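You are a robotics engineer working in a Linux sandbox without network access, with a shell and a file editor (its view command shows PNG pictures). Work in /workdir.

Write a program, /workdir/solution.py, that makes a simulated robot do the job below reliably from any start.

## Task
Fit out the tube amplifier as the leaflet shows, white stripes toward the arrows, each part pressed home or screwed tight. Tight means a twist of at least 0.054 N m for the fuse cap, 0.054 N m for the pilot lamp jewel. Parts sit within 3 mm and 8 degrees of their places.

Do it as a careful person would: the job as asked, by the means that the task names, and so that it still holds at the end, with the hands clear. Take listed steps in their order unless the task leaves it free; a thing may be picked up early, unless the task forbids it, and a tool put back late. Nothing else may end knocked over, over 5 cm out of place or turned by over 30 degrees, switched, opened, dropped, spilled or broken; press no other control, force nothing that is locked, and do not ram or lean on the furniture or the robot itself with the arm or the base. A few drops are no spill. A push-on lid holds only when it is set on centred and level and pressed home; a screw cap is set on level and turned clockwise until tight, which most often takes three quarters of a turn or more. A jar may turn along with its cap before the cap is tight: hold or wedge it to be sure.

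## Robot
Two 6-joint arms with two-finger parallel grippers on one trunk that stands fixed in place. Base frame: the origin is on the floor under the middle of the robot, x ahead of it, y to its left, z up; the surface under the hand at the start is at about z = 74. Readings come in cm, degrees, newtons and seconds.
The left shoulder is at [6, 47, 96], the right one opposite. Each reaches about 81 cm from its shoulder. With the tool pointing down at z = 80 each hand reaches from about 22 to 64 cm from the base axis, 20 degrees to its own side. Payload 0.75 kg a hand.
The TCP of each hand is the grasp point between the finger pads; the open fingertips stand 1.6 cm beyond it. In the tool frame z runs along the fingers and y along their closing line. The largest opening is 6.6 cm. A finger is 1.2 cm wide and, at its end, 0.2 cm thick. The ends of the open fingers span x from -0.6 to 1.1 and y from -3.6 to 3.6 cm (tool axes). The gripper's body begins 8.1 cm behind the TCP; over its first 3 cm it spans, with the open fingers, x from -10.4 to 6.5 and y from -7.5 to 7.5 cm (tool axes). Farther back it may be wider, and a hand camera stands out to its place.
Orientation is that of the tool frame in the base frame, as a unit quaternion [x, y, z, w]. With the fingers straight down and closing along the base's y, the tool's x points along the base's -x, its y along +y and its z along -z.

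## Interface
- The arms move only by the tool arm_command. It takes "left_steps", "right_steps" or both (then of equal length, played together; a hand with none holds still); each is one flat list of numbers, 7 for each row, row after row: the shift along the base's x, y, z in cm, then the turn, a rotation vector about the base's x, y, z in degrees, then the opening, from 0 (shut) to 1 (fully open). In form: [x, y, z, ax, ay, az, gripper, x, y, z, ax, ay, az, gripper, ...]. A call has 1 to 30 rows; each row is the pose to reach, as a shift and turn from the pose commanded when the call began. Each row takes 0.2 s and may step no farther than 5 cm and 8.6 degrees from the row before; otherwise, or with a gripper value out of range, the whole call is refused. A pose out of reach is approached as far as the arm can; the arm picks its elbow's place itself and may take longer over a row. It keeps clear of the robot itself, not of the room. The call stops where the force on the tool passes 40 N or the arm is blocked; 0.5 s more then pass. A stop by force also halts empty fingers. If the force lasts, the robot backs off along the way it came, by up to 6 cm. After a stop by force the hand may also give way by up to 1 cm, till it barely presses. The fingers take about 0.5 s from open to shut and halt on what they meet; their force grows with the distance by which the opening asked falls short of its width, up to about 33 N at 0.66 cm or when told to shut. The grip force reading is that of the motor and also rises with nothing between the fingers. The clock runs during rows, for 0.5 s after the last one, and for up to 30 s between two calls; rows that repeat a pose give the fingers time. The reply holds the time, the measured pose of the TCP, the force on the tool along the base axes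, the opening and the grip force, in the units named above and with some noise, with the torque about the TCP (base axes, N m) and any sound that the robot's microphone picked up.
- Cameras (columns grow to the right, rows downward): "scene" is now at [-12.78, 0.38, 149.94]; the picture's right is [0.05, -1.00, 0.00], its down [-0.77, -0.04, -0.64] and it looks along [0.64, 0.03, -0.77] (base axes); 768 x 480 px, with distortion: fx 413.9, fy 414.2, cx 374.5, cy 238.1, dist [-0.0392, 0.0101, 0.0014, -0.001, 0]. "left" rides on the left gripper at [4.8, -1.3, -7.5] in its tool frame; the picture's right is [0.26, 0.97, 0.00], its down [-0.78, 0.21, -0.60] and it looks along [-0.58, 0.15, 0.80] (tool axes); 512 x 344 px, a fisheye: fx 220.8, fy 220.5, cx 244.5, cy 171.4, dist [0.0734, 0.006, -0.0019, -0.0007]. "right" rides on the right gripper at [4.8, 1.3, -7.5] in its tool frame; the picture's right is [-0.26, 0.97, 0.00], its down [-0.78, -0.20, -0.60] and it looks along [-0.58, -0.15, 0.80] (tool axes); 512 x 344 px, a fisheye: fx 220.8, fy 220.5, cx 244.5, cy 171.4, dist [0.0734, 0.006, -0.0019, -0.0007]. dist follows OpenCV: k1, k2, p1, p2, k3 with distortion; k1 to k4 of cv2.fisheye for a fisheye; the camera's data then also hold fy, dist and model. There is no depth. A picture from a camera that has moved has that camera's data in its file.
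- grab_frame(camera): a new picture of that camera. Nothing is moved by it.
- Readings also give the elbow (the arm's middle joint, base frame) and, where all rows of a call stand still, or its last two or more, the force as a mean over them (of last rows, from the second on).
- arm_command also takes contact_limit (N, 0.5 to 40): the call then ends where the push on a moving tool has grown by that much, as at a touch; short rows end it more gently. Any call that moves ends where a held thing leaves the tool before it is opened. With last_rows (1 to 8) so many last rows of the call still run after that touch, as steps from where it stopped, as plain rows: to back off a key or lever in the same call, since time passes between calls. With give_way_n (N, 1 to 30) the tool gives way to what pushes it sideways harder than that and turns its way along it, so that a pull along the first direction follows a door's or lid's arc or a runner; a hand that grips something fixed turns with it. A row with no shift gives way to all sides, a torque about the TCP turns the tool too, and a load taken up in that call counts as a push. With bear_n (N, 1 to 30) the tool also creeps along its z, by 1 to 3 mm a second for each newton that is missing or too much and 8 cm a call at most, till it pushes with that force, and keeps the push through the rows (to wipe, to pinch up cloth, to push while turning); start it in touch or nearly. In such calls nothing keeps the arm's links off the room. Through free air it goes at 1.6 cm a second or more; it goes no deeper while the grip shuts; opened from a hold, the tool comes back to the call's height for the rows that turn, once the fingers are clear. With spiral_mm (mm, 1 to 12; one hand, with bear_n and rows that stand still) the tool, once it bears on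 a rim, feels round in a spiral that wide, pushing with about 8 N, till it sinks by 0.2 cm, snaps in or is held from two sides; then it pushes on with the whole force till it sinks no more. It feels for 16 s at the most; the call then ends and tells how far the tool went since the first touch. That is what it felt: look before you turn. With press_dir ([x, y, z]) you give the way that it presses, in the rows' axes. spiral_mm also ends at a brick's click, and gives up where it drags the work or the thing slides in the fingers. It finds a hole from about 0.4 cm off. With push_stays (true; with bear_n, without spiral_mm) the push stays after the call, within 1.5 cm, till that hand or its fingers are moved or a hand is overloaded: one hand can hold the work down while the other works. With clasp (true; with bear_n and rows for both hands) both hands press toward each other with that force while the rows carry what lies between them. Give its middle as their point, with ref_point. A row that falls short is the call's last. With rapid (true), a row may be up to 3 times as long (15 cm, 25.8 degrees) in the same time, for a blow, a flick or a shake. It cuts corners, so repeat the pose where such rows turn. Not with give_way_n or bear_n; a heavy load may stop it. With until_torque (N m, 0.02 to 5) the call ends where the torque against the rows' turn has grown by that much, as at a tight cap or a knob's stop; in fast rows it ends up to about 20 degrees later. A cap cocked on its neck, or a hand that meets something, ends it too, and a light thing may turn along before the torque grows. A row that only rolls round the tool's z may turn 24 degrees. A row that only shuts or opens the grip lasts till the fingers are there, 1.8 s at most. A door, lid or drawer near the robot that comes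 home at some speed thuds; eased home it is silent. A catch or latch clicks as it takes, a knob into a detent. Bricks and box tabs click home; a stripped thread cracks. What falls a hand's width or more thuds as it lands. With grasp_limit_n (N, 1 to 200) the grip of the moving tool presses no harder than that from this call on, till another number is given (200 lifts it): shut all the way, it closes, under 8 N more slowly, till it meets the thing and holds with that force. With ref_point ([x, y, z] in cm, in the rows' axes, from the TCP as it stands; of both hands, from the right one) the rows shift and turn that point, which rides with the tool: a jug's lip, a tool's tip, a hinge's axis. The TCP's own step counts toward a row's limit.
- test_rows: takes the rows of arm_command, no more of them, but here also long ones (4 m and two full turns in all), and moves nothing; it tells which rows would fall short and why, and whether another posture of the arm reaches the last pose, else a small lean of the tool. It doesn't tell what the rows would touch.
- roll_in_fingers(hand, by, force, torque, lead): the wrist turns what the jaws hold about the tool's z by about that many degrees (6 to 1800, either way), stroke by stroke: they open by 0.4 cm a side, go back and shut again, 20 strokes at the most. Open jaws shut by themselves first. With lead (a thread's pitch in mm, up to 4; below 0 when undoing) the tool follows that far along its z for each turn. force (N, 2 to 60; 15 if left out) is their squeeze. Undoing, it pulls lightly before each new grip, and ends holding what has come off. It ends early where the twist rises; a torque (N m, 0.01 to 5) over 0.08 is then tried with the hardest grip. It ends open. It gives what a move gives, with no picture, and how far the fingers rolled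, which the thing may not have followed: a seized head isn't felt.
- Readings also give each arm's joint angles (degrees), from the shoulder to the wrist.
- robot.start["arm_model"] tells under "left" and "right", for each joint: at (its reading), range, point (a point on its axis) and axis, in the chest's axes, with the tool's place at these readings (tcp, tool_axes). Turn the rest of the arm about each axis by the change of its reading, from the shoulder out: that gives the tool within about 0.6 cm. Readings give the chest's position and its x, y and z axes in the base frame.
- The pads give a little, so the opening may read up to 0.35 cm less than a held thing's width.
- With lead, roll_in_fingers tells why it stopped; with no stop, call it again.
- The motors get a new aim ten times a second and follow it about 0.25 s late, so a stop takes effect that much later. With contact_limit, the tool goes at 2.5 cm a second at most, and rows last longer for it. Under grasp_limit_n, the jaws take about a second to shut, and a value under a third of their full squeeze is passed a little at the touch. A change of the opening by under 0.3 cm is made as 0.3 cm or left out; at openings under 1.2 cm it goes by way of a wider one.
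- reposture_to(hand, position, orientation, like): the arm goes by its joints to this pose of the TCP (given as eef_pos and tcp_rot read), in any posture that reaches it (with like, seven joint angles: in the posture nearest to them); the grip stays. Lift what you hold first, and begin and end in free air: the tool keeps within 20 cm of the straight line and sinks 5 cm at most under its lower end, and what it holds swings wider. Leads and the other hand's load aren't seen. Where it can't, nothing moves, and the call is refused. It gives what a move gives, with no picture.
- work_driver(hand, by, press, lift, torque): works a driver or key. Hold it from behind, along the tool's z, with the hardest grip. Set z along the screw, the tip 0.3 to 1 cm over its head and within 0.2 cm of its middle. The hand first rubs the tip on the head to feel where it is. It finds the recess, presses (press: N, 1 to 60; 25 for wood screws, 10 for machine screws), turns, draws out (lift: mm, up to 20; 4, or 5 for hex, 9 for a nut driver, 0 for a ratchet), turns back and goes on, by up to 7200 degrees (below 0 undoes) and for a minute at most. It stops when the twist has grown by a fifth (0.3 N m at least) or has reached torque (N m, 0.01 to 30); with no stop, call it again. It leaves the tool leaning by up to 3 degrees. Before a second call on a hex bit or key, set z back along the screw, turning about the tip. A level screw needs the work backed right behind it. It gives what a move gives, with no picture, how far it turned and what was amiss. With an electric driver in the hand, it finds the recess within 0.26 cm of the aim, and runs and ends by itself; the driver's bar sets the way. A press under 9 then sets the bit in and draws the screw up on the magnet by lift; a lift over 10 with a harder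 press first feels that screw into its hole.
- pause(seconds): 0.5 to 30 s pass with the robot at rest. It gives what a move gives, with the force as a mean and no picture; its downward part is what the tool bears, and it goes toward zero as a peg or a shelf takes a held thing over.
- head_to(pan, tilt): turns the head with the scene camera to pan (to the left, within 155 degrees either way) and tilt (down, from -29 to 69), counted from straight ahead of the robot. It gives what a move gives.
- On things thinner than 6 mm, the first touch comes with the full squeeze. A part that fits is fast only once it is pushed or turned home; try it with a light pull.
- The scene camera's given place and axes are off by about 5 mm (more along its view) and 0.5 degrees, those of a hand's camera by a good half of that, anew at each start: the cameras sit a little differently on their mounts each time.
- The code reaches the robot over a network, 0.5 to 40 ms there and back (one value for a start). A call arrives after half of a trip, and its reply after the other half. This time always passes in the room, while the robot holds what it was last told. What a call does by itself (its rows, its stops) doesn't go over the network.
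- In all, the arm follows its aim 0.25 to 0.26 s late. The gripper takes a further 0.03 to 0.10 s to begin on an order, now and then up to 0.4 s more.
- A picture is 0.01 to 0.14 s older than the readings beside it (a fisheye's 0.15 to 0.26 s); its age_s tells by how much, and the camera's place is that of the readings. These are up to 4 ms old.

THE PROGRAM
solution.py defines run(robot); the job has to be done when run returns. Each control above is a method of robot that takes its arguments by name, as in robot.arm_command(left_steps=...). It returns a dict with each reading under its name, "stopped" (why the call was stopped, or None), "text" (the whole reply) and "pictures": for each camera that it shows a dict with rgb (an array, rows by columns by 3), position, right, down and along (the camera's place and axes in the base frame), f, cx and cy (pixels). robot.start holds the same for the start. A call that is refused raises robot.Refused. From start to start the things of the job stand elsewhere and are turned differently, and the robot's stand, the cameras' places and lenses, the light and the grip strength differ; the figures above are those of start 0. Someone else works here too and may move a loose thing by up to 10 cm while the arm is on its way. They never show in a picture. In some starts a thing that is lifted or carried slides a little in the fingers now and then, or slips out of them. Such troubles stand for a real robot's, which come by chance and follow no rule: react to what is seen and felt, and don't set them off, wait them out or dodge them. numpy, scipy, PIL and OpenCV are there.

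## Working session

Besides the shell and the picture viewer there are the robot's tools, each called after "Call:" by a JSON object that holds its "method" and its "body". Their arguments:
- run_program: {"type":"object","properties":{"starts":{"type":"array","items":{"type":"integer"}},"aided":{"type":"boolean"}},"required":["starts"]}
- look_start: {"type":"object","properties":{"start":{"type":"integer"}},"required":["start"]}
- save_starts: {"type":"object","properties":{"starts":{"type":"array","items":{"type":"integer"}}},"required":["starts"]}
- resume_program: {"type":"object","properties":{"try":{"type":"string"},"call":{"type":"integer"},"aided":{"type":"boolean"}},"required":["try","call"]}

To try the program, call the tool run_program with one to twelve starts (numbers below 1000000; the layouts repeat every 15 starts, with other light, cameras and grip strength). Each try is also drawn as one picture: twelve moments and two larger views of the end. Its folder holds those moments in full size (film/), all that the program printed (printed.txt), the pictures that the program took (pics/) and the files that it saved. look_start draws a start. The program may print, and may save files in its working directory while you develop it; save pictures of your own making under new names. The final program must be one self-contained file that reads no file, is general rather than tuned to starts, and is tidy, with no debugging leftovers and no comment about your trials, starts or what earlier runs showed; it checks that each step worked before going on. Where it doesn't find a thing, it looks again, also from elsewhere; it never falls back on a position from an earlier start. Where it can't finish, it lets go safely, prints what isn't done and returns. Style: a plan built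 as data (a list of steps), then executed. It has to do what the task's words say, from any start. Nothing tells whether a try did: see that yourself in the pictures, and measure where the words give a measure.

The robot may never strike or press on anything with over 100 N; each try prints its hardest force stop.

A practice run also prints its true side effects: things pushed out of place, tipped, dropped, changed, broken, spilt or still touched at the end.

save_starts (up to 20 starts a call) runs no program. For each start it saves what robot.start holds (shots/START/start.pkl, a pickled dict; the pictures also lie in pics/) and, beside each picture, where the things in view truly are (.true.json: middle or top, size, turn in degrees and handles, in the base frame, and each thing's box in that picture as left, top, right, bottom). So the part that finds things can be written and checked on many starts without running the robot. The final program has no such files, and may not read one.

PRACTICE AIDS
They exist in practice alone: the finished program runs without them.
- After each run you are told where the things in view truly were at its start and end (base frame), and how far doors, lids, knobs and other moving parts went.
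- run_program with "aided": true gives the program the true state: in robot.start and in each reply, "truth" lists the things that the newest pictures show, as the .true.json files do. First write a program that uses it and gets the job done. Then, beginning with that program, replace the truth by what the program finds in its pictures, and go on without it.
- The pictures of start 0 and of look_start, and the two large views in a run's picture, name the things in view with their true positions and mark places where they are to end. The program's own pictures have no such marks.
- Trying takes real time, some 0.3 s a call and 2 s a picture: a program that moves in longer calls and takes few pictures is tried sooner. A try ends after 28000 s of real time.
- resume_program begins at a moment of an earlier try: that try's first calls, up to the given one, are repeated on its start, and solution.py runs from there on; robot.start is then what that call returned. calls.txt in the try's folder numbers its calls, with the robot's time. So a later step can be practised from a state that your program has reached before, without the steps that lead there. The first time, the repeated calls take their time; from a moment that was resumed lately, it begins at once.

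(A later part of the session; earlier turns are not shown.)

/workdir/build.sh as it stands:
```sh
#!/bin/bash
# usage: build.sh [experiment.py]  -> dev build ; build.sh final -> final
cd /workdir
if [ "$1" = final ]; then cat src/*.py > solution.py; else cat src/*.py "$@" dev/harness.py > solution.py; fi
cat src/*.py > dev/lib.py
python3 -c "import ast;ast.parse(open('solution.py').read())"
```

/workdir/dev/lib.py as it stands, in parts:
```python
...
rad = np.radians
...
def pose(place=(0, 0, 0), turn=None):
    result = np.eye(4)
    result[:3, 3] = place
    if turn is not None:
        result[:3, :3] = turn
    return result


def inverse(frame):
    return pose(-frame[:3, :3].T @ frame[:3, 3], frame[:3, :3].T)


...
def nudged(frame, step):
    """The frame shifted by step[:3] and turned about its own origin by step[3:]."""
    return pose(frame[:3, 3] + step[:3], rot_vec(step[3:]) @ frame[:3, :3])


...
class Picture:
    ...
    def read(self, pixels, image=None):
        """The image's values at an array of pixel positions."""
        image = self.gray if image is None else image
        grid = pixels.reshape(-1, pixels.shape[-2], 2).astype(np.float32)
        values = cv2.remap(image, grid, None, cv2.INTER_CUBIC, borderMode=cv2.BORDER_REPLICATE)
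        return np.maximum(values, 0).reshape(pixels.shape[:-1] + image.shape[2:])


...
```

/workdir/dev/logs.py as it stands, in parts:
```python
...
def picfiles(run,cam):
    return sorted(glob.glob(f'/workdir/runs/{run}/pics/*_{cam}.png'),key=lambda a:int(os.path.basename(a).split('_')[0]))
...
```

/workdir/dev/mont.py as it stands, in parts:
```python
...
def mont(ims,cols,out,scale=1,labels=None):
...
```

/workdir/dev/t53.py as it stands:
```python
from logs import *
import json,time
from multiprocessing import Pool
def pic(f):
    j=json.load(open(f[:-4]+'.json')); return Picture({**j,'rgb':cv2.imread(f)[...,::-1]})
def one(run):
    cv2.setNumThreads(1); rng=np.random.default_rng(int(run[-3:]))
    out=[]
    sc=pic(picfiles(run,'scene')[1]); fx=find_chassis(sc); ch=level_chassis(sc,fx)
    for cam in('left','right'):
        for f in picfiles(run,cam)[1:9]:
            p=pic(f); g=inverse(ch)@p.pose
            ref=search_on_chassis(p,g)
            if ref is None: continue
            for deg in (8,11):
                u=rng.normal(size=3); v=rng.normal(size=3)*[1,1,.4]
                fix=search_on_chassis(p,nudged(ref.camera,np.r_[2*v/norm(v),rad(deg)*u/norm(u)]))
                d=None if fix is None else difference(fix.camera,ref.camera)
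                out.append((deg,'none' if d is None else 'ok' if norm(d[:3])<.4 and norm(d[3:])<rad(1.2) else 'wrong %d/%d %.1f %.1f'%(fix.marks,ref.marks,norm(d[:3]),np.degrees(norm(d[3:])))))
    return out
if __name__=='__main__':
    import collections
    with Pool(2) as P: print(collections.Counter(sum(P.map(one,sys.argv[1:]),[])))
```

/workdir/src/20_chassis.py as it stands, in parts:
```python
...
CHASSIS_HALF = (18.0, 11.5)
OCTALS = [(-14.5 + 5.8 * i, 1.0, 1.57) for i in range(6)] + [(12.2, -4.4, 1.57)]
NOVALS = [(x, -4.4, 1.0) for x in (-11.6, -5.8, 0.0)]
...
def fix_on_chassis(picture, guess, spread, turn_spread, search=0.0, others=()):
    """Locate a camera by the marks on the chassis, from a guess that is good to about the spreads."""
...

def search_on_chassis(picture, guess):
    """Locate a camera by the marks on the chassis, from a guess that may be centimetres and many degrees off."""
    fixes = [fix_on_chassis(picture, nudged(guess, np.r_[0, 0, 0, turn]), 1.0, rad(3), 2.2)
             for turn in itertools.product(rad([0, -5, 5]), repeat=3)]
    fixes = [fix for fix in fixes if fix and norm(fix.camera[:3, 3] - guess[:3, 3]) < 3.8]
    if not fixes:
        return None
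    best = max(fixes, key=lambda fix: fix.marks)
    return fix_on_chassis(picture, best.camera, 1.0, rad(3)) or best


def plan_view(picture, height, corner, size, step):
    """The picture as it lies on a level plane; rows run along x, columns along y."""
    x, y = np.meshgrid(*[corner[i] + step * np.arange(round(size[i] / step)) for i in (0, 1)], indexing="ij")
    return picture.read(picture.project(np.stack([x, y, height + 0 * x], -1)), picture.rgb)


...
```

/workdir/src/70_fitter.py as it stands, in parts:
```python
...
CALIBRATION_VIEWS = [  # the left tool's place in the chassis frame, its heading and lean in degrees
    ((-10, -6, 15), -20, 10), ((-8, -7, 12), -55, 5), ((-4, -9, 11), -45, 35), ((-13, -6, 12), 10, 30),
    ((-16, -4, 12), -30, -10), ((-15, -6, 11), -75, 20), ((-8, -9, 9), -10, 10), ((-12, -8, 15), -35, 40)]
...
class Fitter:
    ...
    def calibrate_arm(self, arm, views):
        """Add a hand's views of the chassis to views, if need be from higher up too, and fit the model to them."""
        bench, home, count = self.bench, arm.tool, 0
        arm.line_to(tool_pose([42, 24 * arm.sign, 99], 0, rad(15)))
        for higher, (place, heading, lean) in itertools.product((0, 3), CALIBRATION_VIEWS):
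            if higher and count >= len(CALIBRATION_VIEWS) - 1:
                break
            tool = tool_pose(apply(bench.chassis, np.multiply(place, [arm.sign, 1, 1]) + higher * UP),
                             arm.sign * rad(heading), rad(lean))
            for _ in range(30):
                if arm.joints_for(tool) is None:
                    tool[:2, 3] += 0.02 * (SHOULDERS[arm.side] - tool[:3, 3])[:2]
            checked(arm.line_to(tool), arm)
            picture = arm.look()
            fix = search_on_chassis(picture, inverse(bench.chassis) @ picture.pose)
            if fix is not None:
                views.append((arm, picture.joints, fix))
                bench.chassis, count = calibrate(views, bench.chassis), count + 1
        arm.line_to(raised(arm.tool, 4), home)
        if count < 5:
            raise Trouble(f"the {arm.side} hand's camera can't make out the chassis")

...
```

```bash
cd /workdir && for r in 034_start82 037_start88 039_start107; do echo "== $r"; grep -n -B7 -A3 -e "arm was stopped" runs/$r/trace.txt | cut -c1-260; done; grep -l -i thud runs/*/trace.txt
```

```text
== 034_start82
73-[222] choose right [ 61.77 -41.84  74.8 ] cost 0.0 h 7.4 lean 18 head 0 turn 45 sure 15.5 views 0 
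74-[224]  locate 1 True 0.74 [ 61.71 -41.77] TRUE d [ 0.25 -0.49  0.  ] yaw -45 tilt 0
75-[226]  locate 1 True 0.61 [ 61.74 -41.76] TRUE d [ 0.26 -0.52  0.  ] yaw -45 tilt 0
76-[226]  locate 2 True 0.66 [ 61.72 -41.77] TRUE d [ 0.25 -0.5   0.  ] yaw -45 tilt 0
77-[228]  lower h -0.18 off [-0.07 -0.1 ] rot [-0.1  0.2 -0.3] F [-3.6, -0.7, 4.2]
78-[231]  took opening 3.36 of 3.42 pad off [ 0.07 -0.08  0.04]
79-   [233] stopped in row 4 (right hand): the held thing left the tool; the commanded pose is now the measured one
80:fit: the right arm was stopped: stopped in row 4 (right hand): the held thing left the tool; the commanded pose is now the measured one
81-[239] survey 19 [49.17 -0.85] [('shield', [38.8, 26.4]), ('shield', [37.8, 21.6]), ('shield', [45.8, 34.5]), ('knob', [39.9, -25.2]), ('knob', [32.2, -20.0]), ('knob', [47.5, -22.6]), ('fuse c', [48.4, -32.0]), ('jewel', [41.0, 38.3])]
82-[239] ===== capacitor (14.5, 1.0)
83-[241] choose right [ 60.75 -28.8   74.8 ] cost 0.1 h 7.4 lean 18 head 72 turn -36 sure 14.6 views 2 
== 037_start88
21-[86] choose right [ 64.28 -39.75  74.8 ] cost 0.9 h 7.4 lean 12 head -66 turn 67 sure 10.0 views 0 
22-[88]  locate 1 True 0.79 [ 64.28 -39.75] TRUE d [ 0.06 -0.16  0.  ] yaw -67 tilt 0
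23-[90]  locate 1 True 0.77 [ 64.25 -39.75] TRUE d [ 0.06 -0.13  0.  ] yaw -67 tilt 0
24-[90]  locate 2 True 0.74 [ 64.26 -39.74] TRUE d [ 0.07 -0.14  0.  ] yaw -67 tilt 0
25-[93]  lower h -0.09 off [-0.06  0.01] rot [-0.2  0.4 -0.2] F [4.8, 0.2, 5.6]
26-[94]  took opening 3.38 of 3.42 pad off [-0.08  0.01 -0.13]
27-   [96] stopped in row 6 (right hand): the held thing left the tool; the commanded pose is now the measured one
28:fit: the right arm was stopped: stopped in row 6 (right hand): the held thing left the tool; the commanded pose is now the measured one
29-[102] survey 19 [52.11 -1.72] [('shield', [30.8, 24.5]), ('shield', [36.1, 21.0]), ('shield', [39.0, 27.5]), ('knob', [43.2, -34.3]), ('knob', [50.4, -36.4]), ('knob', [34.5, -13.9]), ('fuse c', [43.3, -23.4]), ('jewel', [35.7, 38.8])]
30-[102] ===== capacitor (12.2, -4.4)
31-[106] choose right [ 64.54 -39.65  74.8 ] cost 3.2 h 5.8 lean -6 head -90 turn 64 sure 14.6 views 2 
== 039_start107
88-[264]   stripe 0 turn 0 sure 16.5
89-[264]  view fits 0.57 0.57 0.56 0.55 0.27 0.31 own moved [ 0.14 -0.07 -0.01] marks 14 at [14.56  1.08  2.92] yaw 0.0 tilt [0.2 0. ] TRUE d [ 0.   -0.3  -0.12] yaw 1 tilt 1
90-[276]  lower h 1.49 off [0.39 0.19] rot [0.8 0.2 0.4] F [5.9, 3.5, 4.2]
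91-[282]   stripe 2 turn 2 sure 16.5
92-[282]  view fits 0.60 0.60 0.60 0.60 0.35 0.35 own moved [ 0.05  0.   -0.03] marks 13 at [14.27  1.15  3.16] yaw 1.7 tilt [ 0.6 -0. ] TRUE d [ 0.11 -0.25 -0.06] yaw 1 tilt 0
93-[296]  lower h 1.17 off [0.26 0.23] rot [-0.2  0.6  0.1] F [3.2, 1.8, 6.9]
94-   [299] stops so far: 2, the hardest at 40 N | stopped in row 8 (right hand): the force on the tool passed its limit at 40 N (the readings are from after the stop); the commanded pose is now the measured one
95:fit: the right arm was stopped: stopped in row 8 (right hand): the force on the tool passed its limit at 40 N (the readings are from after the stop); the commanded pose is now the measured one
96-[301] put back
97-[307]   stripe -65 turn -2 sure 16.5
98-[307]  view fits 0.50 0.67 0.67 0.72 0.30 0.34 0.50 0.66 0.66 0.72 0.32 0.29 0.49 0.65 0.66 0.71 0.34 0.28 own moved [ 0.78 -0.38  0.05] marks None at [42.38  6.69 -1.15] yaw -65.3 tilt [-2.9 -6. ] TRUE d [-0.23 -0.76 -0.35] yaw -66 tilt 6
runs/032_start71/trace.txt
```

```bash
cd /workdir && python3 - <<'EOF'
p='src/20_chassis.py'; s=open(p).read()
a=s.index("def search_on_chassis"); b=s.index("def plan_view")
s=s[:a]+'''def search_on_chassis(picture, guess):
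    """Locate a camera by the marks on the chassis, from a guess that may be centimetres and many degrees off."""
    def best_of(guesses, search):
        fixes = [fix_on_chassis(picture, camera, 1.0, rad(3), search) for camera in guesses]
        return max((fix for fix in fixes if fix and fix.marks >= 12), key=lambda fix: fix.marks, default=None)

    turns = itertools.product(rad([0, -4, 4, -8, 8]), repeat=3)
    rough = best_of([nudged(guess, np.r_[0, 0, 0, turn]) for turn in turns], 2.5)
    return rough and best_of([pose([slip * SOCKET_PITCH, 0, 0]) @ rough.camera for slip in (0, -1, 1)], 0.0)


'''+s[b:]
s=s.replace('''OCTALS = [(-14.5 + 5.8 * i, 1.0, 1.57)''','''SOCKET_PITCH = 5.8
OCTALS = [(-14.5 + SOCKET_PITCH * i, 1.0, 1.57)''')
open(p,'w').write(s)
p='src/70_fitter.py'; s=open(p).read()
old='''            fix = search_on_chassis(picture, inverse(bench.chassis) @ picture.pose)
'''
new='''            guess = inverse(bench.chassis) @ picture.pose
            fix = fix_on_chassis(picture, guess, 1.0, rad(3), 2.0) if count else None
            fix = fix or search_on_chassis(picture, guess)
'''
assert old in s
s=s.replace(old,new)
s=s.replace("if higher and count >= len(CALIBRATION_VIEWS) - 1:","if higher and count >= 6:")
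open(p,'w').write(s)
EOF
./build.sh final; cd dev; sed -i 's/picfiles(run,cam)\[1:9\]/picfiles(run,cam)[1:3]/' t53.py; time OMP_NUM_THREADS=1 python3 t53.py $(cd ../runs; ls -d 042_*)
```

```text
Counter({(8, 'ok'): 48, (11, 'ok'): 48})
real	7m4.303s
user	13m58.824s
sys	0m0.222s
```

```bash
cd /workdir && ./build.sh final && cp -r src dev/src_043 && cp solution.py dev/solution_043.py && md5sum solution.py && awk 'length>120' solution.py | wc -l
```

```text
42bb6edaf8c5f5d44ce319a1c4043602  solution.py
0
```

Call:
{"method": "run_program", "body": {"starts": [140,141,142,143,144,145,146,147,148,149,150,152]}}

```text
start 140: the program ran to its end; ended at 1604 s after 970 calls; force stops 0; side effects: none; picture: runs/043_start140/film.png
truly, at the start (base frame, cm): amplifier chassis middle [51.3, -0.8, 80.1], turned -92.0 degrees; power tube middle [57.3, 43.2, 80.2], turned -35.0 degrees; power tube middle [61.0, 38.0, 80.2], turned -90.0 degrees; power tube middle [64.6, 32.8, 80.2], turned -55.0 degrees; power tube middle [52.4, 39.8, 80.2], turned 0.0 degrees; rectifier tube middle [64.4, -34.6, 81.0], turned -109.0 degrees; plug-in capacitor middle [63.6, -27.9, 79.2], turned -54.0 degrees; plug-in capacitor middle [65.0, -40.8, 79.2], turned -134.0 degrees; preamp tube middle [56.1, 34.6, 78.3], turned -75.0 degrees; tube shield middle [38.0, 22.9, 77.1], turned -98.0 degrees; control knob middle [31.4, -23.4, 75.0], turned -125.0 degrees; preamp tube middle [59.7, 29.3, 78.3], turned -15.0 degrees; tube shield middle [37.3, 28.4, 77.1], turned -115.0 degrees; control knob middle [39.8, -31.1, 75.0], turned -86.0 degrees; preamp tube middle [55.2, 26.1, 78.3], turned -45.0 degrees; tube shield middle [28.3, 23.1, 77.1], turned -84.0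 degrees
truly, at the end (base frame, cm): amplifier chassis middle [51.3, -0.8, 80.1], turned -92.0 degrees; power tube middle [52.4, 7.9, 85.3], turned -91.0 degrees; power tube middle [52.1, -3.7, 85.3], turned -92.0 degrees; power tube middle [52.2, 2.1, 85.3], turned -90.0 degrees; power tube middle [52.6, 13.6, 85.3], turned -93.0 degrees; rectifier tube middle [51.9, -9.5, 86.0], turned -93.0 degrees; plug-in capacitor middle [46.4, -12.9, 84.3], turned -92.0 degrees; plug-in capacitor middle [51.7, -15.3, 84.3], turned -91.0 degrees; tube shield middle [46.7, -0.7, 82.8], turned 51.0 degrees; control knob middle [41.9, -15.0, 80.9], turned 122.0 degrees; tube shield middle [47.1, 10.9, 82.8], turned 27.0 degrees; control knob middle [42.1, -9.0, 80.9], turned -32.0 degrees; tube shield middle [46.9, 5.1, 82.8], turned 79.0 degrees; control knob middle [42.3, -3.0, 80.9], turned -154.0 degrees; fuse cap middle [46.6, -6.5, 82.1], turned 33.0 degrees; pilot lamp jewel middle [42.6, 14.5, 81.0], turned 77.0 degrees
All parts are fitted.

start 141: the program ran to its end; ended at 1612 s after 985 calls; force stops 0; side effects: none; picture: runs/043_start141/film.png
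truly, at the start (base frame, cm): amplifier chassis middle [49.9, -1.2, 80.1], turned -86.0 degrees; glass fuse middle [58.1, -28.3, 76.0], turned -91.0 degrees; power tube middle [59.1, 40.5, 80.2], turned -47.0 degrees; power tube middle [61.5, 34.6, 80.2], turned -102.0 degrees; power tube middle [64.0, 28.7, 80.2], turned -67.0 degrees; power tube middle [53.5, 38.2, 80.2], turned -12.0 degrees; rectifier tube middle [63.8, -31.8, 81.0], turned -116.0 degrees; plug-in capacitor middle [63.9, -25.0, 79.2], turned -61.0 degrees; plug-in capacitor middle [63.7, -38.0, 79.2], turned -141.0 degrees; preamp tube middle [56.0, 32.3, 78.3], turned -87.0 degrees; tube shield middle [36.1, 21.7, 77.1], turned -81.0 degrees; control knob middle [42.3, -24.6, 75.0], turned -105.0 degrees; preamp tube middle [58.4, 26.4, 78.3], turned -27.0 degrees; tube shield middle [40.0, 27.7, 77.1], turned -119.0 degrees; control knob middle [50.3, -34.9, 75.0], turned -113.0 degrees; preamp tube middle [53.3, 24.3, 78.3], turned -57.0 degrees
truly, at the end (base frame, cm): amplifier chassis middle [49.9, -1.2, 80.1], turned -86.0 degrees; power tube middle [50.1, 7.5, 85.3], turned -85.0 degrees; power tube middle [50.9, -4.0, 85.3], turned -86.0 degrees; power tube middle [50.5, 1.8, 85.3], turned -86.0 degrees; power tube middle [49.7, 13.3, 85.3], turned -85.0 degrees; rectifier tube middle [51.3, -9.8, 86.0], turned -86.0 degrees; plug-in capacitor middle [46.2, -13.7, 84.3], turned -86.0 degrees; plug-in capacitor middle [51.6, -15.6, 84.3], turned -86.0 degrees; tube shield middle [44.9, 4.3, 82.8], turned 153.0 degrees; control knob middle [41.9, -16.3, 80.9], turned 92.0 degrees; tube shield middle [45.3, -1.5, 82.8], turned 96.0 degrees; control knob middle [41.1, -4.3, 80.9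], turned 50.0 degrees; tube shield middle [44.5, 10.1, 82.8], turned -176.0 degrees; control knob middle [41.5, -10.3, 80.9], turned -62.0 degrees; fuse cap middle [45.7, -7.3, 82.1], turned 76.0 degrees; pilot lamp jewel middle [39.7, 13.2, 81.0], turned -169.0 degrees
fit: the fuse is not where it was
All parts are fitted.

start 142: the program ran to its end; ended at 1569 s after 949 calls; force stops 0; side effects: none; picture: runs/043_start142/film.png
truly, at the start (base frame, cm): amplifier chassis middle [49.9, -0.5, 80.1], turned -90.0 degrees; power tube middle [64.6, 40.2, 80.2], turned -57.0 degrees; power tube middle [66.0, 33.9, 80.2], turned -112.0 degrees; power tube middle [67.4, 27.7, 80.2], turned -77.0 degrees; power tube middle [58.7, 38.8, 80.2], turned -22.0 degrees; rectifier tube middle [62.0, -35.3, 81.0], turned -110.0 degrees; plug-in capacitor middle [61.4, -28.5, 79.2], turned -55.0 degrees; plug-in capacitor middle [62.5, -41.4, 79.2], turned -135.0 degrees; preamp tube middle [60.2, 32.6, 78.3], turned -97.0 degrees; tube shield middle [38.2, 21.9, 77.1], turned -101.0 degrees; control knob middle [48.1, -22.3, 75.0], turned -109.0 degrees; preamp tube middle [61.6, 26.4, 78.3], turned -37.0 degrees; tube shield middle [39.2, 26.7, 77.1], turned -86.0 degrees; control knob middle [32.8, -19.8, 75.0], turned -81.0 degrees; preamp tube middle [56.1, 25.1, 78.3], turned -67.0 degrees; tube shield middle [46.3, 34.9, 77.1], turned -56.0 degrees
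truly, at the end (base frame, cm): amplifier chassis middle [49.9, -0.5, 80.1], turned -90.0 degrees; power tube middle [50.7, 2.4, 85.3], turned -91.0 degrees; power tube middle [50.6, -3.4, 85.3], turned -93.0 degrees; power tube middle [50.7, 14.0, 85.3], turned -88.0 degrees; power tube middle [50.7, 8.2, 85.3], turned -90.0 degrees; rectifier tube middle [50.6, -9.2, 86.0], turned -91.0 degrees; plug-in capacitor middle [45.2, -12.7, 84.3], turned -91.0 degrees; plug-in capacitor middle [50.6, -15.0, 84.3], turned -91.0 degrees; tube shield middle [45.3, 11.1, 82.8], turned 57.0 degrees; control knob middle [40.8, -15.0, 80.9], turned 106.0 degrees; tube shield middle [45.3, 5.3, 82.8], turned 40.0 degrees; control knob middle [40.8, -9.0, 80.9], turned -56.0 degrees; tube shield middle [45.3, -0.5, 82.8], turned 70.0 degrees; control knob middle [40.8, -3.0, 80.9], turned -174.0 degrees; fuse cap middle [45.2, -6.3, 82.1], turned 140.0 degrees; pilot lamp jewel middle [40.7, 14.5, 81.0], turned -179.0 degrees
All parts are fitted.

start 143: the program ran to its end; ended at 1646 s after 1008 calls; force stops 0; side effects: none; picture: runs/043_start143/film.png
truly, at the start (base frame, cm): amplifier chassis middle [48.9, 0.3, 80.1], turned -88.0 degrees; power tube middle [70.0, 39.1, 80.2], turned -77.0 degrees; power tube middle [69.1, 32.8, 80.2], turned -132.0 degrees; power tube middle [68.3, 26.5, 80.2], turned -97.0 degrees; power tube middle [64.0, 39.9, 80.2], turned -42.0 degrees; rectifier tube middle [62.0, -31.6, 81.0], turned -88.0 degrees; plug-in capacitor middle [58.9, -25.6, 79.2], turned -33.0 degrees; plug-in capacitor middle [64.7, -37.2, 79.2], turned -113.0 degrees; preamp tube middle [63.2, 33.6, 78.3], turned -117.0 degrees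; tube shield middle [43.3, 22.1, 77.1], turned -66.0 degrees; control knob middle [38.0, -23.3, 75.0], turned -96.0 degrees; preamp tube middle [62.4, 27.2, 78.3], turned -57.0 degrees; tube shield middle [40.4, 27.5, 77.1], turned -88.0 degrees; control knob middle [43.6, -22.8, 75.0], turned -122.0 degrees; preamp tube middle [56.8, 28.0, 78.3], turned -87.0 degrees; tube shield middle [31.9, 30.4, 77.1], turned -95.0 degrees
truly, at the end (base frame, cm): amplifier chassis middle [48.9, 0.3, 80.1], turned -88.0 degrees; power tube middle [49.8, -2.6, 85.3], turned -88.0 degrees; power tube middle [49.2, 14.8, 85.3], turned -88.0 degrees; power tube middle [49.4, 9.0, 85.3], turned -88.0 degrees; power tube middle [49.6, 3.2, 85.3], turned -87.0 degrees; rectifier tube middle [50.0, -8.4, 86.0], turned -88.0 degrees; plug-in capacitor middle [44.7, -12.1, 84.3], turned -89.0 degrees; plug-in capacitor middle [50.1, -14.2, 84.3], turned -89.0 degrees; tube shield middle [43.9, 11.7, 82.8], turned 30.0 degrees; control knob middle [40.0, -2.5, 80.9], turned 118.0 degrees; tube shield middle [44.3, 0.1, 82.8], turned 63.0 degrees; control knob middle [40.4, -14.5, 80.9], turned 130.0 degrees; tube shield middle [44.1, 5.9, 82.8], turned 50.0 degrees; control knob middle [40.2, -8.5, 80.9], turned 1.0 degrees; fuse cap middle [44.5, -5.7, 82.1], turned 75.0 degrees; pilot lamp jewel middle [39.2, 15.0, 81.0], turned 139.0 degrees
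All parts are fitted.

start 144: the program ran to its end; ended at 1715 s after 1084 calls; force stops 0; side effects: none; picture: runs/043_start144/film.png
truly, at the start (base frame, cm): amplifier chassis middle [57.6, -3.0, 80.1], turned -94.0 degrees; power tube middle [59.7, 37.1, 80.2], turned -58.0 degrees; power tube middle [61.0, 30.8, 80.2], turned -113.0 degrees; power tube middle [62.4, 24.6, 80.2], turned -78.0 degrees; power tube middle [53.8, 35.8, 80.2], turned -23.0 degrees; rectifier tube middle [59.7, -36.9, 81.0], turned -105.0 degrees; plug-in capacitor middle [58.5, -30.2, 79.2], turned -50.0 degrees; plug-in capacitor middle [60.8, -43.0, 79.2], turned -130.0 degrees; preamp tube middle [55.2, 29.5, 78.3], turned -98.0 degrees; tube shield middle [31.7, 14.3, 77.1], turned -92.0 degrees; control knob middle [38.2, -15.9, 75.0], turned -92.0 degrees; preamp tube middle [56.5, 23.3, 78.3], turned -38.0 degrees; tube shield middle [38.9, 25.2, 77.1], turned -99.0 degrees; control knob middle [37.8, -24.1, 75.0], turned -114.0 degrees; preamp tube middle [51.1, 22.1, 78.3], turned -68.0 degrees; tube shield middle [32.6, 21.7, 77.1], turned -112.0 degrees
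truly, at the end (base frame, cm): amplifier chassis middle [57.6, -3.0, 80.1], turned -94.0 degrees; power tube middle [59.5, 11.4, 85.3], turned -94.0 degrees; power tube middle [58.6, -0.2, 85.3], turned -95.0 degrees; power tube middle [59.1, 5.6, 85.3], turned -95.0 degrees; power tube middle [58.2, -6.0, 85.3], turned -95.0 degrees; rectifier tube middle [57.7, -11.8, 86.0], turned -95.0 degrees; plug-in capacitor middle [52.0, -14.8, 84.3], turned -96.0 degrees; plug-in capacitor middle [57.3, -17.5, 84.3], turned -95.0 degrees; tube shield middle [53.0, -2.7, 82.8], turned 124.0 degrees; control knob middle [48.4, -4.8, 80.9], turned 46.0 degrees; tube shield middle [53.5, 3.1, 82.8], turned 115.0 degrees; control knob middle [48.0, -10.8, 80.9], turned -4.0 degrees; tube shield middle [53.9, 8.9, 82.8], turned 123.0 degrees; control knob middle [47.5, -16.8, 80.9], turned 63.0 degrees; fuse cap middle [52.6, -8.4, 82.1], turned 14.0 degrees; pilot lamp jewel middle [49.6, 12.6, 81.0], turned -144.0 degrees
All parts are fitted.

start 145: the program ran to its end; ended at 1648 s after 1011 calls; force stops 0; side effects: none; picture: runs/043_start145/film.png
truly, at the start (base frame, cm): amplifier chassis middle [58.1, -2.6, 80.1], turned -84.0 degrees; power tube middle [65.5, 39.3, 80.2], turned -63.0 degrees; power tube middle [66.3, 32.9, 80.2], turned -118.0 degrees; power tube middle [67.1, 26.5, 80.2], turned -83.0 degrees; power tube middle [59.6, 38.5, 80.2], turned -28.0 degrees; rectifier tube middle [63.2, -36.2, 81.0], turned -109.0 degrees; plug-in capacitor middle [62.4, -29.4, 79.2], turned -54.0 degrees; plug-in capacitor middle [63.9, -42.3, 79.2], turned -134.0 degrees; preamp tube middle [60.3, 32.2, 78.3], turned -103.0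 degrees; tube shield middle [37.4, 23.9, 77.1], turned -57.0 degrees; control knob middle [32.8, -21.5, 75.0], turned -73.0 degrees; preamp tube middle [61.1, 25.8, 78.3], turned -43.0 degrees; tube shield middle [43.0, 19.9, 77.1], turned -73.0 degrees; control knob middle [46.7, -34.9, 75.0], turned -111.0 degrees; preamp tube middle [55.5, 25.1, 78.3], turned -73.0 degrees; tube shield middle [45.8, 28.5, 77.1], turned -88.0 degrees
truly, at the end (base frame, cm): amplifier chassis middle [58.1, -2.6, 80.1], turned -84.0 degrees; power tube middle [57.4, 11.9, 85.3], turned -84.0 degrees; power tube middle [58.6, 0.4, 85.3], turned -84.0 degrees; power tube middle [58.0, 6.1, 85.3], turned -83.0 degrees; power tube middle [59.1, -5.4, 85.3], turned -83.0 degrees; rectifier tube middle [59.7, -11.2, 86.0], turned -84.0 degrees; plug-in capacitor middle [54.7, -15.2, 84.3], turned -82.0 degrees; plug-in capacitor middle [60.3, -17.0, 84.3], turned -84.0 degrees; tube shield middle [52.3, 8.5, 82.8], turned 176.0 degrees; control knob middle [50.0, -12.0, 80.9], turned 120.0 degrees; tube shield middle [52.9, 2.7, 82.8], turned 149.0 degrees; control knob middle [49.4, -6.0, 80.9], turned 137.0 degrees; tube shield middle [53.5, -3.1, 82.8], turned 112.0 degrees; control knob middle [50.6, -18.0, 80.9], turned 114.0 degrees; fuse cap middle [54.1, -8.9, 82.1], turned 93.0 degrees; pilot lamp jewel middle [47.4, 11.4, 81.0], turned -162.0 degrees
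fit: the knob is not where it was
All parts are fitted.

start 146: the program ran to its end; ended at 1616 s after 961 calls; force stops 0; side effects: none; picture: runs/043_start146/film.png
truly, at the start (base frame, cm): amplifier chassis middle [55.0, -2.0, 80.1], turned -91.0 degrees; power tube middle [62.1, 37.1, 80.2], turned -76.0 degrees; power tube middle [61.4, 30.7, 80.2], turned -131.0 degrees; power tube middle [60.8, 24.4, 80.2], turned -96.0 degrees; power tube middle [56.1, 37.7, 80.2], turned -41.0 degrees; rectifier tube middle [59.1, -36.2, 81.0], turned -107.0 degrees; plug-in capacitor middle [58.2, -29.4, 79.2], turned -52.0 degrees; plug-in capacitor middle [59.9, -42.3, 79.2], turned -132.0 degrees; preamp tube middle [55.5, 31.3, 78.3], turned -116.0 degrees; tube shield middle [33.4, 16.8, 77.1], turned -115.0 degrees; control knob middle [34.0, -24.1, 75.0], turned -55.0 degrees; preamp tube middle [54.8, 25.0, 78.3], turned -56.0 degrees; tube shield middle [34.1, 29.9, 77.1], turned -77.0 degrees; control knob middle [27.3, -20.1, 75.0], turned -103.0 degrees; preamp tube middle [49.2, 25.5, 78.3], turned -86.0 degrees; tube shield middle [32.0, 22.4, 77.1], turned -75.0 degrees
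truly, at the end (base frame, cm): amplifier chassis middle [55.0, -2.1, 80.1], turned -91.0 degrees; power tube middle [56.0, 6.6, 85.3], turned -91.0 degrees; power tube middle [55.8, -5.0, 85.3], turned -91.0 degrees; power tube middle [55.9, 0.8, 85.3], turned -92.0 degrees; power tube middle [56.1, 12.4, 85.3], turned -88.0 degrees; rectifier tube middle [55.6, -10.8, 86.0], turned -92.0 degrees; plug-in capacitor middle [50.2, -14.1, 84.3], turned -91.0 degrees; plug-in capacitor middle [55.5, -16.6, 84.3], turned -93.0 degrees; tube shield middle [50.4, -2.0, 82.8], turned 38.0 degrees; control knob middle [46.0, -4.4, 80.9], turned 154.0 degrees; tube shield middle [50.7, 9.6, 82.8], turned 62.0 degrees; control knob middle [45.7, -16.4, 80.9], turned 119.0 degrees; tube shield middle [50.6, 3.8, 82.8], turned 80.0 degrees; control knob middle [45.8, -10.4, 80.9], turned 81.0 degrees; fuse cap middle [50.3, -7.7, 82.1], turned 101.0 degrees; pilot lamp jewel middle [46.2, 13.1, 81.0], turned -154.0 degrees
fit: the knob is not where it was
All parts are fitted.

start 147: the program ran to its end; ended at 1705 s after 1049 calls; force stops 0; side effects: none; picture: runs/043_start147/film.png
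truly, at the start (base frame, cm): amplifier chassis middle [46.8, -1.3, 80.1], turned -96.0 degrees; power tube middle [58.4, 40.6, 80.2], turned -69.0 degrees; power tube middle [58.5, 34.2, 80.2], turned -124.0 degrees; power tube middle [58.7, 27.8, 80.2], turned -89.0 degrees; power tube middle [52.4, 40.5, 80.2], turned -34.0 degrees; rectifier tube middle [65.6, -33.4, 81.0], turned -123.0 degrees; plug-in capacitor middle [66.6, -26.6, 79.2], turned -68.0 degrees; plug-in capacitor middle [64.7, -39.5, 79.2], turned -148.0 degrees; preamp tube middle [52.5, 34.1, 78.3], turned -109.0 degrees; tube shield middle [37.1, 23.4, 77.1], turned -67.0 degrees; control knob middle [52.1, -26.2, 75.0], turned -105.0 degrees; preamp tube middle [52.7, 27.7, 78.3], turned -49.0 degrees; tube shield middle [28.6, 21.1, 77.1], turned -91.0 degrees; control knob middle [38.8, -24.2, 75.0], turned -74.0 degrees; preamp tube middle [47.1, 27.5, 78.3], turned -79.0 degrees; tube shield middle [53.1, 21.2, 77.1], turned -73.0 degrees
truly, at the end (base frame, cm): amplifier chassis middle [46.8, -1.3, 80.1], turned -96.0 degrees; power tube middle [48.6, 7.3, 85.3], turned -96.0 degrees; power tube middle [47.3, -4.3, 85.3], turned -96.0 degrees; power tube middle [48.0, 1.5, 85.3], turned -98.0 degrees; power tube middle [49.2, 13.0, 85.3], turned -95.0 degrees; rectifier tube middle [46.7, -10.0, 86.0], turned -98.0 degrees; plug-in capacitor middle [40.9, -12.9, 84.3], turned -98.0 degrees; plug-in capacitor middle [46.0, -15.8, 84.3], turned -98.0 degrees; tube shield middle [42.3, -0.8, 82.8], turned 85.0 degrees; control knob middle [37.6, -2.8, 80.9], turned 180.0 degrees; tube shield middle [42.9, 5.0, 82.8], turned 70.0 degrees; control knob middle [37.0, -8.8, 80.9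], turned 52.0 degrees; tube shield middle [43.5, 10.7, 82.8], turned -55.0 degrees; control knob middle [36.3, -14.7, 80.9], turned 112.0 degrees; fuse cap middle [41.6, -6.5, 82.1], turned 120.0 degrees; pilot lamp jewel middle [39.3, 14.6, 81.0], turned 123.0 degrees
fit: the right arm was stopped: stopped in row 9 (right hand): the held thing left the tool; the commanded pose is now the measured one
fit: the knob is not where it was
All parts are fitted.

start 148: the program ran to its end; ended at 1606 s after 993 calls; force stops 0; side effects: none; picture: runs/043_start148/film.png
truly, at the start (base frame, cm): amplifier chassis middle [52.2, -1.7, 80.1], turned -87.0 degrees; power tube middle [61.5, 42.1, 80.2], turned -63.0 degrees; power tube middle [62.3, 35.8, 80.2], turned -118.0 degrees; power tube middle [63.1, 29.4, 80.2], turned -83.0 degrees; power tube middle [55.5, 41.4, 80.2], turned -28.0 degrees; rectifier tube middle [65.7, -33.7, 81.0], turned -129.0 degrees; plug-in capacitor middle [67.4, -27.1, 79.2], turned -74.0 degrees; plug-in capacitor middle [64.2, -39.7, 79.2], turned -154.0 degrees; preamp tube middle [56.3, 35.0, 78.3], turned -103.0 degrees; tube shield middle [36.1, 21.0, 77.1], turned -101.0 degrees; control knob middle [34.4, -13.9, 75.0], turned -113.0 degrees; preamp tube middle [57.1, 28.7, 78.3], turned -43.0 degrees; tube shield middle [39.1, 27.5, 77.1], turned -106.0 degrees; control knob middle [50.3, -36.2, 75.0], turned -54.0 degrees; preamp tube middle [51.6, 28.0, 78.3], turned -73.0 degrees; tube shield middle [30.9, 24.5, 77.1], turned -124.0 degrees
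truly, at the end (base frame, cm): amplifier chassis middle [52.2, -1.7, 80.1], turned -87.0 degrees; power tube middle [52.6, 7.0, 85.3], turned -87.0 degrees; power tube middle [53.2, -4.6, 85.3], turned -88.0 degrees; power tube middle [52.9, 1.2, 85.3], turned -88.0 degrees; power tube middle [52.3, 12.8, 85.3], turned -87.0 degrees; rectifier tube middle [53.5, -10.4, 86.0], turned -87.0 degrees; plug-in capacitor middle [48.3, -14.2, 84.3], turned -88.0 degrees; plug-in capacitor middle [53.8, -16.2, 84.3], turned -89.0 degrees; tube shield middle [47.3, 3.8, 82.8], turned 136.0 degrees; control knob middle [43.7, -10.7, 80.9], turned -6.0 degrees; tube shield middle [47.6, -2.0, 82.8], turned 104.0 degrees; control knob middle [43.4, -4.7, 80.9], turned 113.0 degrees; tube shield middle [47.0, 9.6, 82.8], turned 116.0 degrees; control knob middle [44.0, -16.7, 80.9], turned 17.0 degrees; fuse cap middle [48.0, -7.8, 82.1], turned 179.0 degrees; pilot lamp jewel middle [42.2, 12.8, 81.0], turned 100.0 degrees
All parts are fitted.

start 149: the program ran to its end; ended at 1607 s after 1005 calls; force stops 0; side effects: none; picture: runs/043_start149/film.png
truly, at the start (base frame, cm): amplifier chassis middle [55.9, -2.4, 80.1], turned -86.0 degrees; power tube middle [69.0, 37.8, 80.2], turned -92.0 degrees; power tube middle [66.5, 31.8, 80.2], turned -147.0 degrees; power tube middle [64.1, 25.9, 80.2], turned -112.0 degrees; power tube middle [63.4, 40.0, 80.2], turned -57.0 degrees; rectifier tube middle [65.0, -36.1, 81.0], turned -109.0 degrees; plug-in capacitor middle [64.2, -29.4, 79.2], turned -54.0 degrees; plug-in capacitor middle [65.6, -42.3, 79.2], turned -134.0 degrees; preamp tube middle [61.0, 34.1, 78.3], turned -132.0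 degrees; tube shield middle [32.1, 17.9, 77.1], turned -63.0 degrees; control knob middle [35.0, -13.4, 75.0], turned -63.0 degrees; preamp tube middle [58.6, 28.2, 78.3], turned -72.0 degrees; tube shield middle [35.4, 24.5, 77.1], turned -62.0 degrees; control knob middle [33.0, -26.6, 75.0], turned -55.0 degrees; preamp tube middle [53.4, 30.3, 78.3], turned -102.0 degrees; tube shield middle [41.3, 29.8, 77.1], turned -65.0 degrees
truly, at the end (base frame, cm): amplifier chassis middle [55.9, -2.4, 80.1], turned -86.0 degrees; power tube middle [56.5, 0.6, 85.3], turned -85.0 degrees; power tube middle [55.6, 12.2, 85.3], turned -85.0 degrees; power tube middle [56.0, 6.4, 85.3], turned -84.0 degrees; power tube middle [56.9, -5.2, 85.3], turned -86.0 degrees; rectifier tube middle [57.4, -11.0, 86.0], turned -86.0 degrees; plug-in capacitor middle [52.2, -14.9, 84.3], turned -86.0 degrees; plug-in capacitor middle [57.8, -16.8, 84.3], turned -87.0 degrees; tube shield middle [51.3, -2.7, 82.8], turned 82.0 degrees; control knob middle [47.1, -5.5, 80.9], turned 61.0 degrees; tube shield middle [50.9, 3.1, 82.8], turned 94.0 degrees; control knob middle [47.6, -11.5, 80.9], turned 136.0 degrees; tube shield middle [50.4, 8.8, 82.8], turned 92.0 degrees; control knob middle [48.0, -17.5, 80.9], turned 46.0 degrees; fuse cap middle [51.8, -8.5, 82.1], turned 34.0 degrees; pilot lamp jewel middle [45.6, 11.9, 81.0], turned 116.0 degrees
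All parts are fitted.

start 150: the program ran to its end; ended at 1725 s after 1051 calls; force stops 0; side effects: none; picture: runs/043_start150/film.png
truly, at the start (base frame, cm): amplifier chassis middle [47.4, 8.9, 80.1], turned -89.0 degrees; power tube middle [66.8, 47.5, 80.2], turned -79.0 degrees; power tube middle [65.8, 41.1, 80.2], turned -134.0 degrees; power tube middle [64.9, 34.8, 80.2], turned -99.0 degrees; power tube middle [60.8, 48.4, 80.2], turned -44.0 degrees; rectifier tube middle [69.7, -23.5, 81.0], turned -111.0 degrees; plug-in capacitor middle [69.3, -16.7, 79.2], turned -56.0 degrees; plug-in capacitor middle [70.1, -29.7, 79.2], turned -136.0 degrees; preamp tube middle [59.9, 42.0, 78.3], turned -119.0 degrees; tube shield middle [28.8, 26.9, 77.1], turned -113.0 degrees; control knob middle [34.4, -13.6, 75.0], turned -103.0 degrees; preamp tube middle [58.9, 35.7, 78.3], turned -59.0 degrees; tube shield middle [46.5, 42.5, 77.1], turned -65.0 degrees; control knob middle [53.8, -27.0, 75.0], turned -65.0 degrees; preamp tube middle [53.4, 36.5, 78.3], turned -89.0 degrees; tube shield middle [42.9, 31.2, 77.1], turned -113.0 degrees
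truly, at the end (base frame, cm): amplifier chassis middle [47.4, 8.9, 80.1], turned -89.0 degrees; power tube middle [48.2, 11.8, 85.3], turned -89.0 degrees; power tube middle [48.0, 23.4, 85.3], turned -90.0 degrees; power tube middle [48.1, 17.6, 85.3], turned -89.0 degrees; power tube middle [48.3, 6.0, 85.3], turned -89.0 degrees; rectifier tube middle [48.4, 0.2, 86.0], turned -90.0 degrees; plug-in capacitor middle [42.9, -3.3, 84.3], turned -90.0 degrees; plug-in capacitor middle [48.4, -5.6, 84.3], turned -89.0 degrees; tube shield middle [42.7, 14.7, 82.8], turned 136.0 degrees; control knob middle [38.6, 0.3, 80.9], turned -14.0 degrees; tube shield middle [42.8, 8.9, 82.8], turned 134.0 degrees; control knob middle [38.6, -5.7, 80.9], turned 74.0 degrees; tube shield middle [42.7, 20.5, 82.8], turned 3.0 degrees; control knob middle [38.5, 6.3, 80.9], turned 76.0 degrees; fuse cap middle [42.9, 3.1, 82.1], turned 83.0 degrees; pilot lamp jewel middle [38.0, 23.8, 81.0], turned 151.0 degrees
fit: the fingers did not close on the rectifier
All parts are fitted.

start 152: the program ran to its end; ended at 1895 s after 1200 calls; force stops 2, the hardest at 40 N; side effects: none; picture: runs/043_start152/film.png
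truly, at the start (base frame, cm): amplifier chassis middle [55.7, 9.6, 80.1], turned -84.0 degrees; power tube middle [65.2, 48.9, 80.2], turned -90.0 degrees; power tube middle [63.0, 42.9, 80.2], turned -145.0 degrees; power tube middle [60.8, 36.9, 80.2], turned -110.0 degrees; power tube middle [59.6, 51.0, 80.2], turned -55.0 degrees; rectifier tube middle [67.1, -25.9, 81.0], turned -124.0 degrees; plug-in capacitor middle [68.2, -19.2, 79.2], turned -69.0 degrees; plug-in capacitor middle [66.1, -32.0, 79.2], turned -149.0 degrees; preamp tube middle [57.4, 45.0, 78.3], turned -130.0 degrees; tube shield middle [31.3, 26.9, 77.1], turned -88.0 degrees; control knob middle [29.6, -8.5, 75.0], turned -93.0 degrees; preamp tube middle [55.2, 38.9, 78.3], turned -70.0 degrees; tube shield middle [37.3, 33.5, 77.1], turned -96.0 degrees; control knob middle [28.8, -15.3, 75.0], turned -65.0 degrees; preamp tube middle [49.9, 40.9, 78.3], turned -100.0 degrees; tube shield middle [32.2, 44.4, 77.1], turned -59.0 degrees
truly, at the end (base frame, cm): amplifier chassis middle [55.7, 9.6, 80.1], turned -84.0 degrees; power tube middle [56.8, 6.8, 85.3], turned -83.0 degrees; power tube middle [55.0, 24.1, 85.3], turned -82.0 degrees; power tube middle [55.6, 18.3, 85.3], turned -83.0 degrees; power tube middle [56.2, 12.6, 85.3], turned -83.0 degrees; rectifier tube middle [57.4, 1.0, 86.0], turned -82.0 degrees; plug-in capacitor middle [52.3, -3.0, 84.3], turned -86.0 degrees; plug-in capacitor middle [57.9, -4.8, 84.3], turned -85.0 degrees; tube shield middle [50.5, 14.9, 82.8], turned 151.0 degrees; control knob middle [47.0, 6.2, 80.9], turned 27.0 degrees; tube shield middle [51.1, 9.1, 82.8], turned 127.0 degrees; control knob middle [48.2, -5.7, 80.9], turned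 61.0 degrees; tube shield middle [49.9, 20.7, 82.8], turned 150.0 degrees; control knob middle [47.6, 0.2, 80.9], turned 35.0 degrees; fuse cap middle [51.7, 3.4, 82.1], turned 168.0 degrees; pilot lamp jewel middle [45.0, 23.6, 81.0], turned -174.0 degrees
All parts are fitted.
```

```bash
cd /workdir && md5sum solution.py; for r in 141 145 146 147 150 152; do echo "== $r"; grep -n -B3 -A1 head_to runs/043_start$r/calls.txt | sed -n '11,40p' | cut -d: -f2- | tr '\n' ';' | cut -c1-500; echo; ls runs/043_start$r/pics | grep scene.png | tr '\n' ' '; echo; done; grep -n reposture runs/043_start152/calls.txt; ls runs/043_start152/film
```

```text
42bb6edaf8c5f5d44ce319a1c4043602  solution.py
== 141
--;299-299 474.5 s grab_frame;300-300 481.1 s arm_command;301-301 482.2 s arm_command;302 483.2 s head_to;303-303 483.3 s grab_frame;

000_scene.png 004_scene.png 053_scene.png 343_scene.png 
== 145
--;976-976 1583.6 s grab_frame;977-977 1590.2 s arm_command;978-978 1592.7 s arm_command;979 1593.7 s head_to;980-980 1593.7 s grab_frame;

000_scene.png 004_scene.png 053_scene.png 1043_scene.png 
== 146
--;923-923 1544.3 s grab_frame;924-924 1550.9 s arm_command;925-925 1554.4 s arm_command;926 1555.5 s head_to;927-927 1555.5 s grab_frame;

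000_scene.png 005_scene.png 054_scene.png 989_scene.png 
== 147
--;202-202 331.9 s arm_command;203-203 338.2 s arm_command;204-204 339.0 s reposture_to;205 340.0 s head_to;206-206 340.0 s grab_frame;--;946-946 1527.5 s grab_frame;947-947 1534.1 s arm_command;948-948 1537.1 s arm_command;949 1538.1 s head_to;950-950 1538.1 s grab_frame;

000_scene.png 004_scene.png 053_scene.png 1013_scene.png 241_scene.png 
== 150
--;197-197 327.3 s arm_command;198-198 333.9 s arm_command;199-199 335.0 s arm_command;200 336.1 s head_to;201-201 336.1 s grab_frame;

000_scene.png 005_scene.png 054_scene.png 235_scene.png 
== 152

000_scene.png 005_scene.png 054_scene.png 
1:1 1.6 s reposture_to
2:2 3.9 s reposture_to
269:269 433.6 s reposture_to
328:328 520.7 s reposture_to
00_0s.png
01_42s.png
02_96s.png
03_183s.png
04_283s.png
05_441s.png
06_642s.png
07_791s.png
08_975s.png
09_1265s.png
10_1563s.png
11_1895s.png
```

View /workdir/runs/043_start152/film.png

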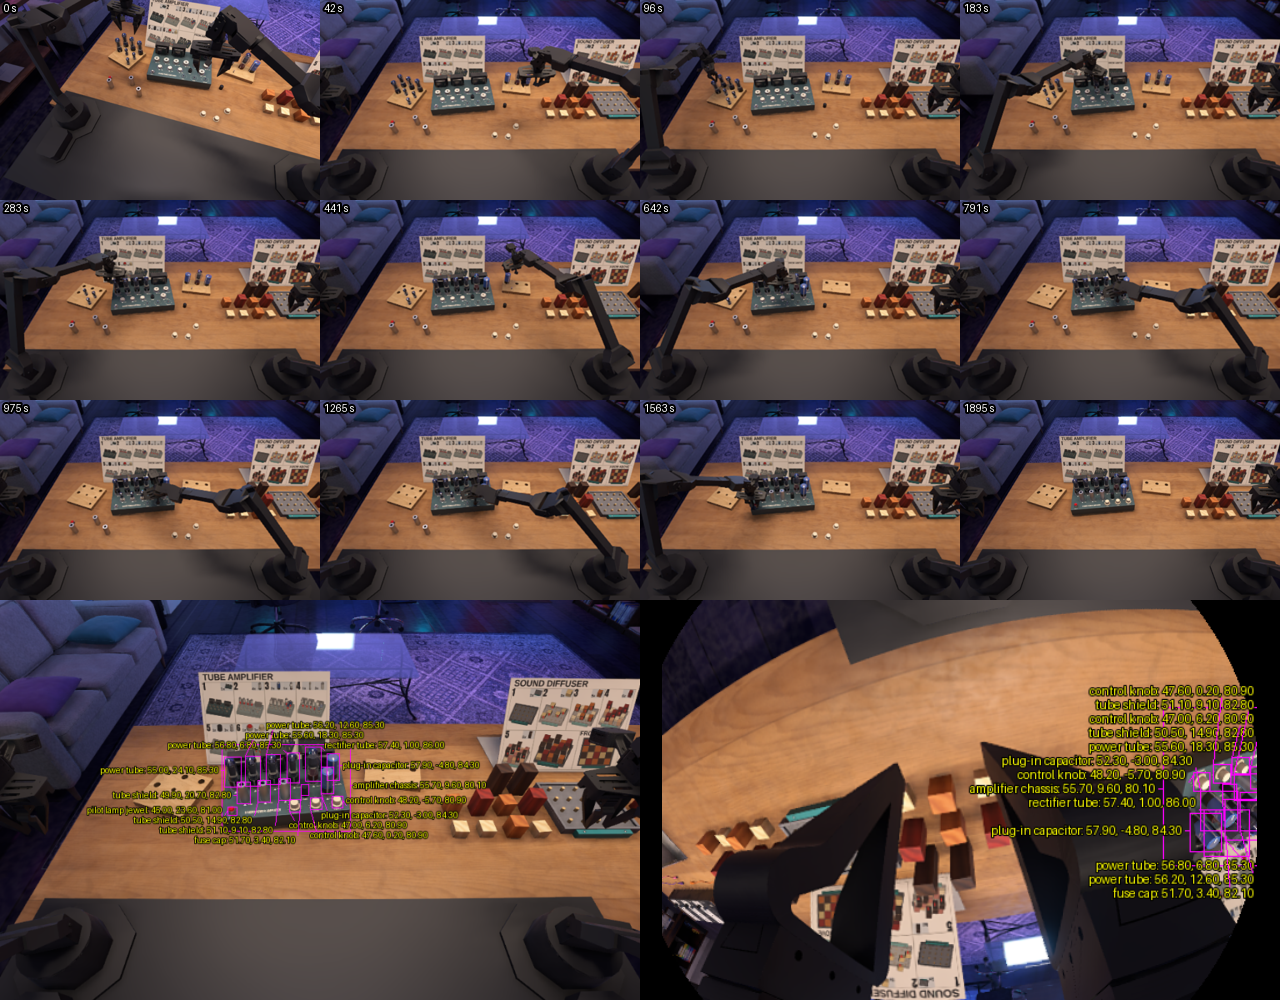

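```bash
cd /workdir && cat > dev/t54.py <<'EOF'
from logs import *
ims=[];lab=[]
num=lambda f:int(os.path.basename(f).split('_')[0])
for run,a,b in(('043_start141','053','343'),('043_start145','053','1043'),('043_start146','054','989'),('043_start147','053','241'),('043_start147','241','1013'),('043_start150','054','235')):
    d=f'/workdir/runs/{run}/pics/'
    for n in(a,b):
        ims.append(cv2.imread(d+n+'_scene.png')[130:390,150:640]); lab.append(run+' '+n)
    fs=[f for f in picfiles(run,'left')+picfiles(run,'right') if num(f)<int(b)]
    f=max(fs,key=num); ims.append(cv2.imread(f)[10:270,10:500]); lab.append(os.path.basename(f))
mont(ims,3,'/workdir/v/a.png',labels=lab)
EOF
cd dev; python3 t54.py
```

```text
(no output)
```

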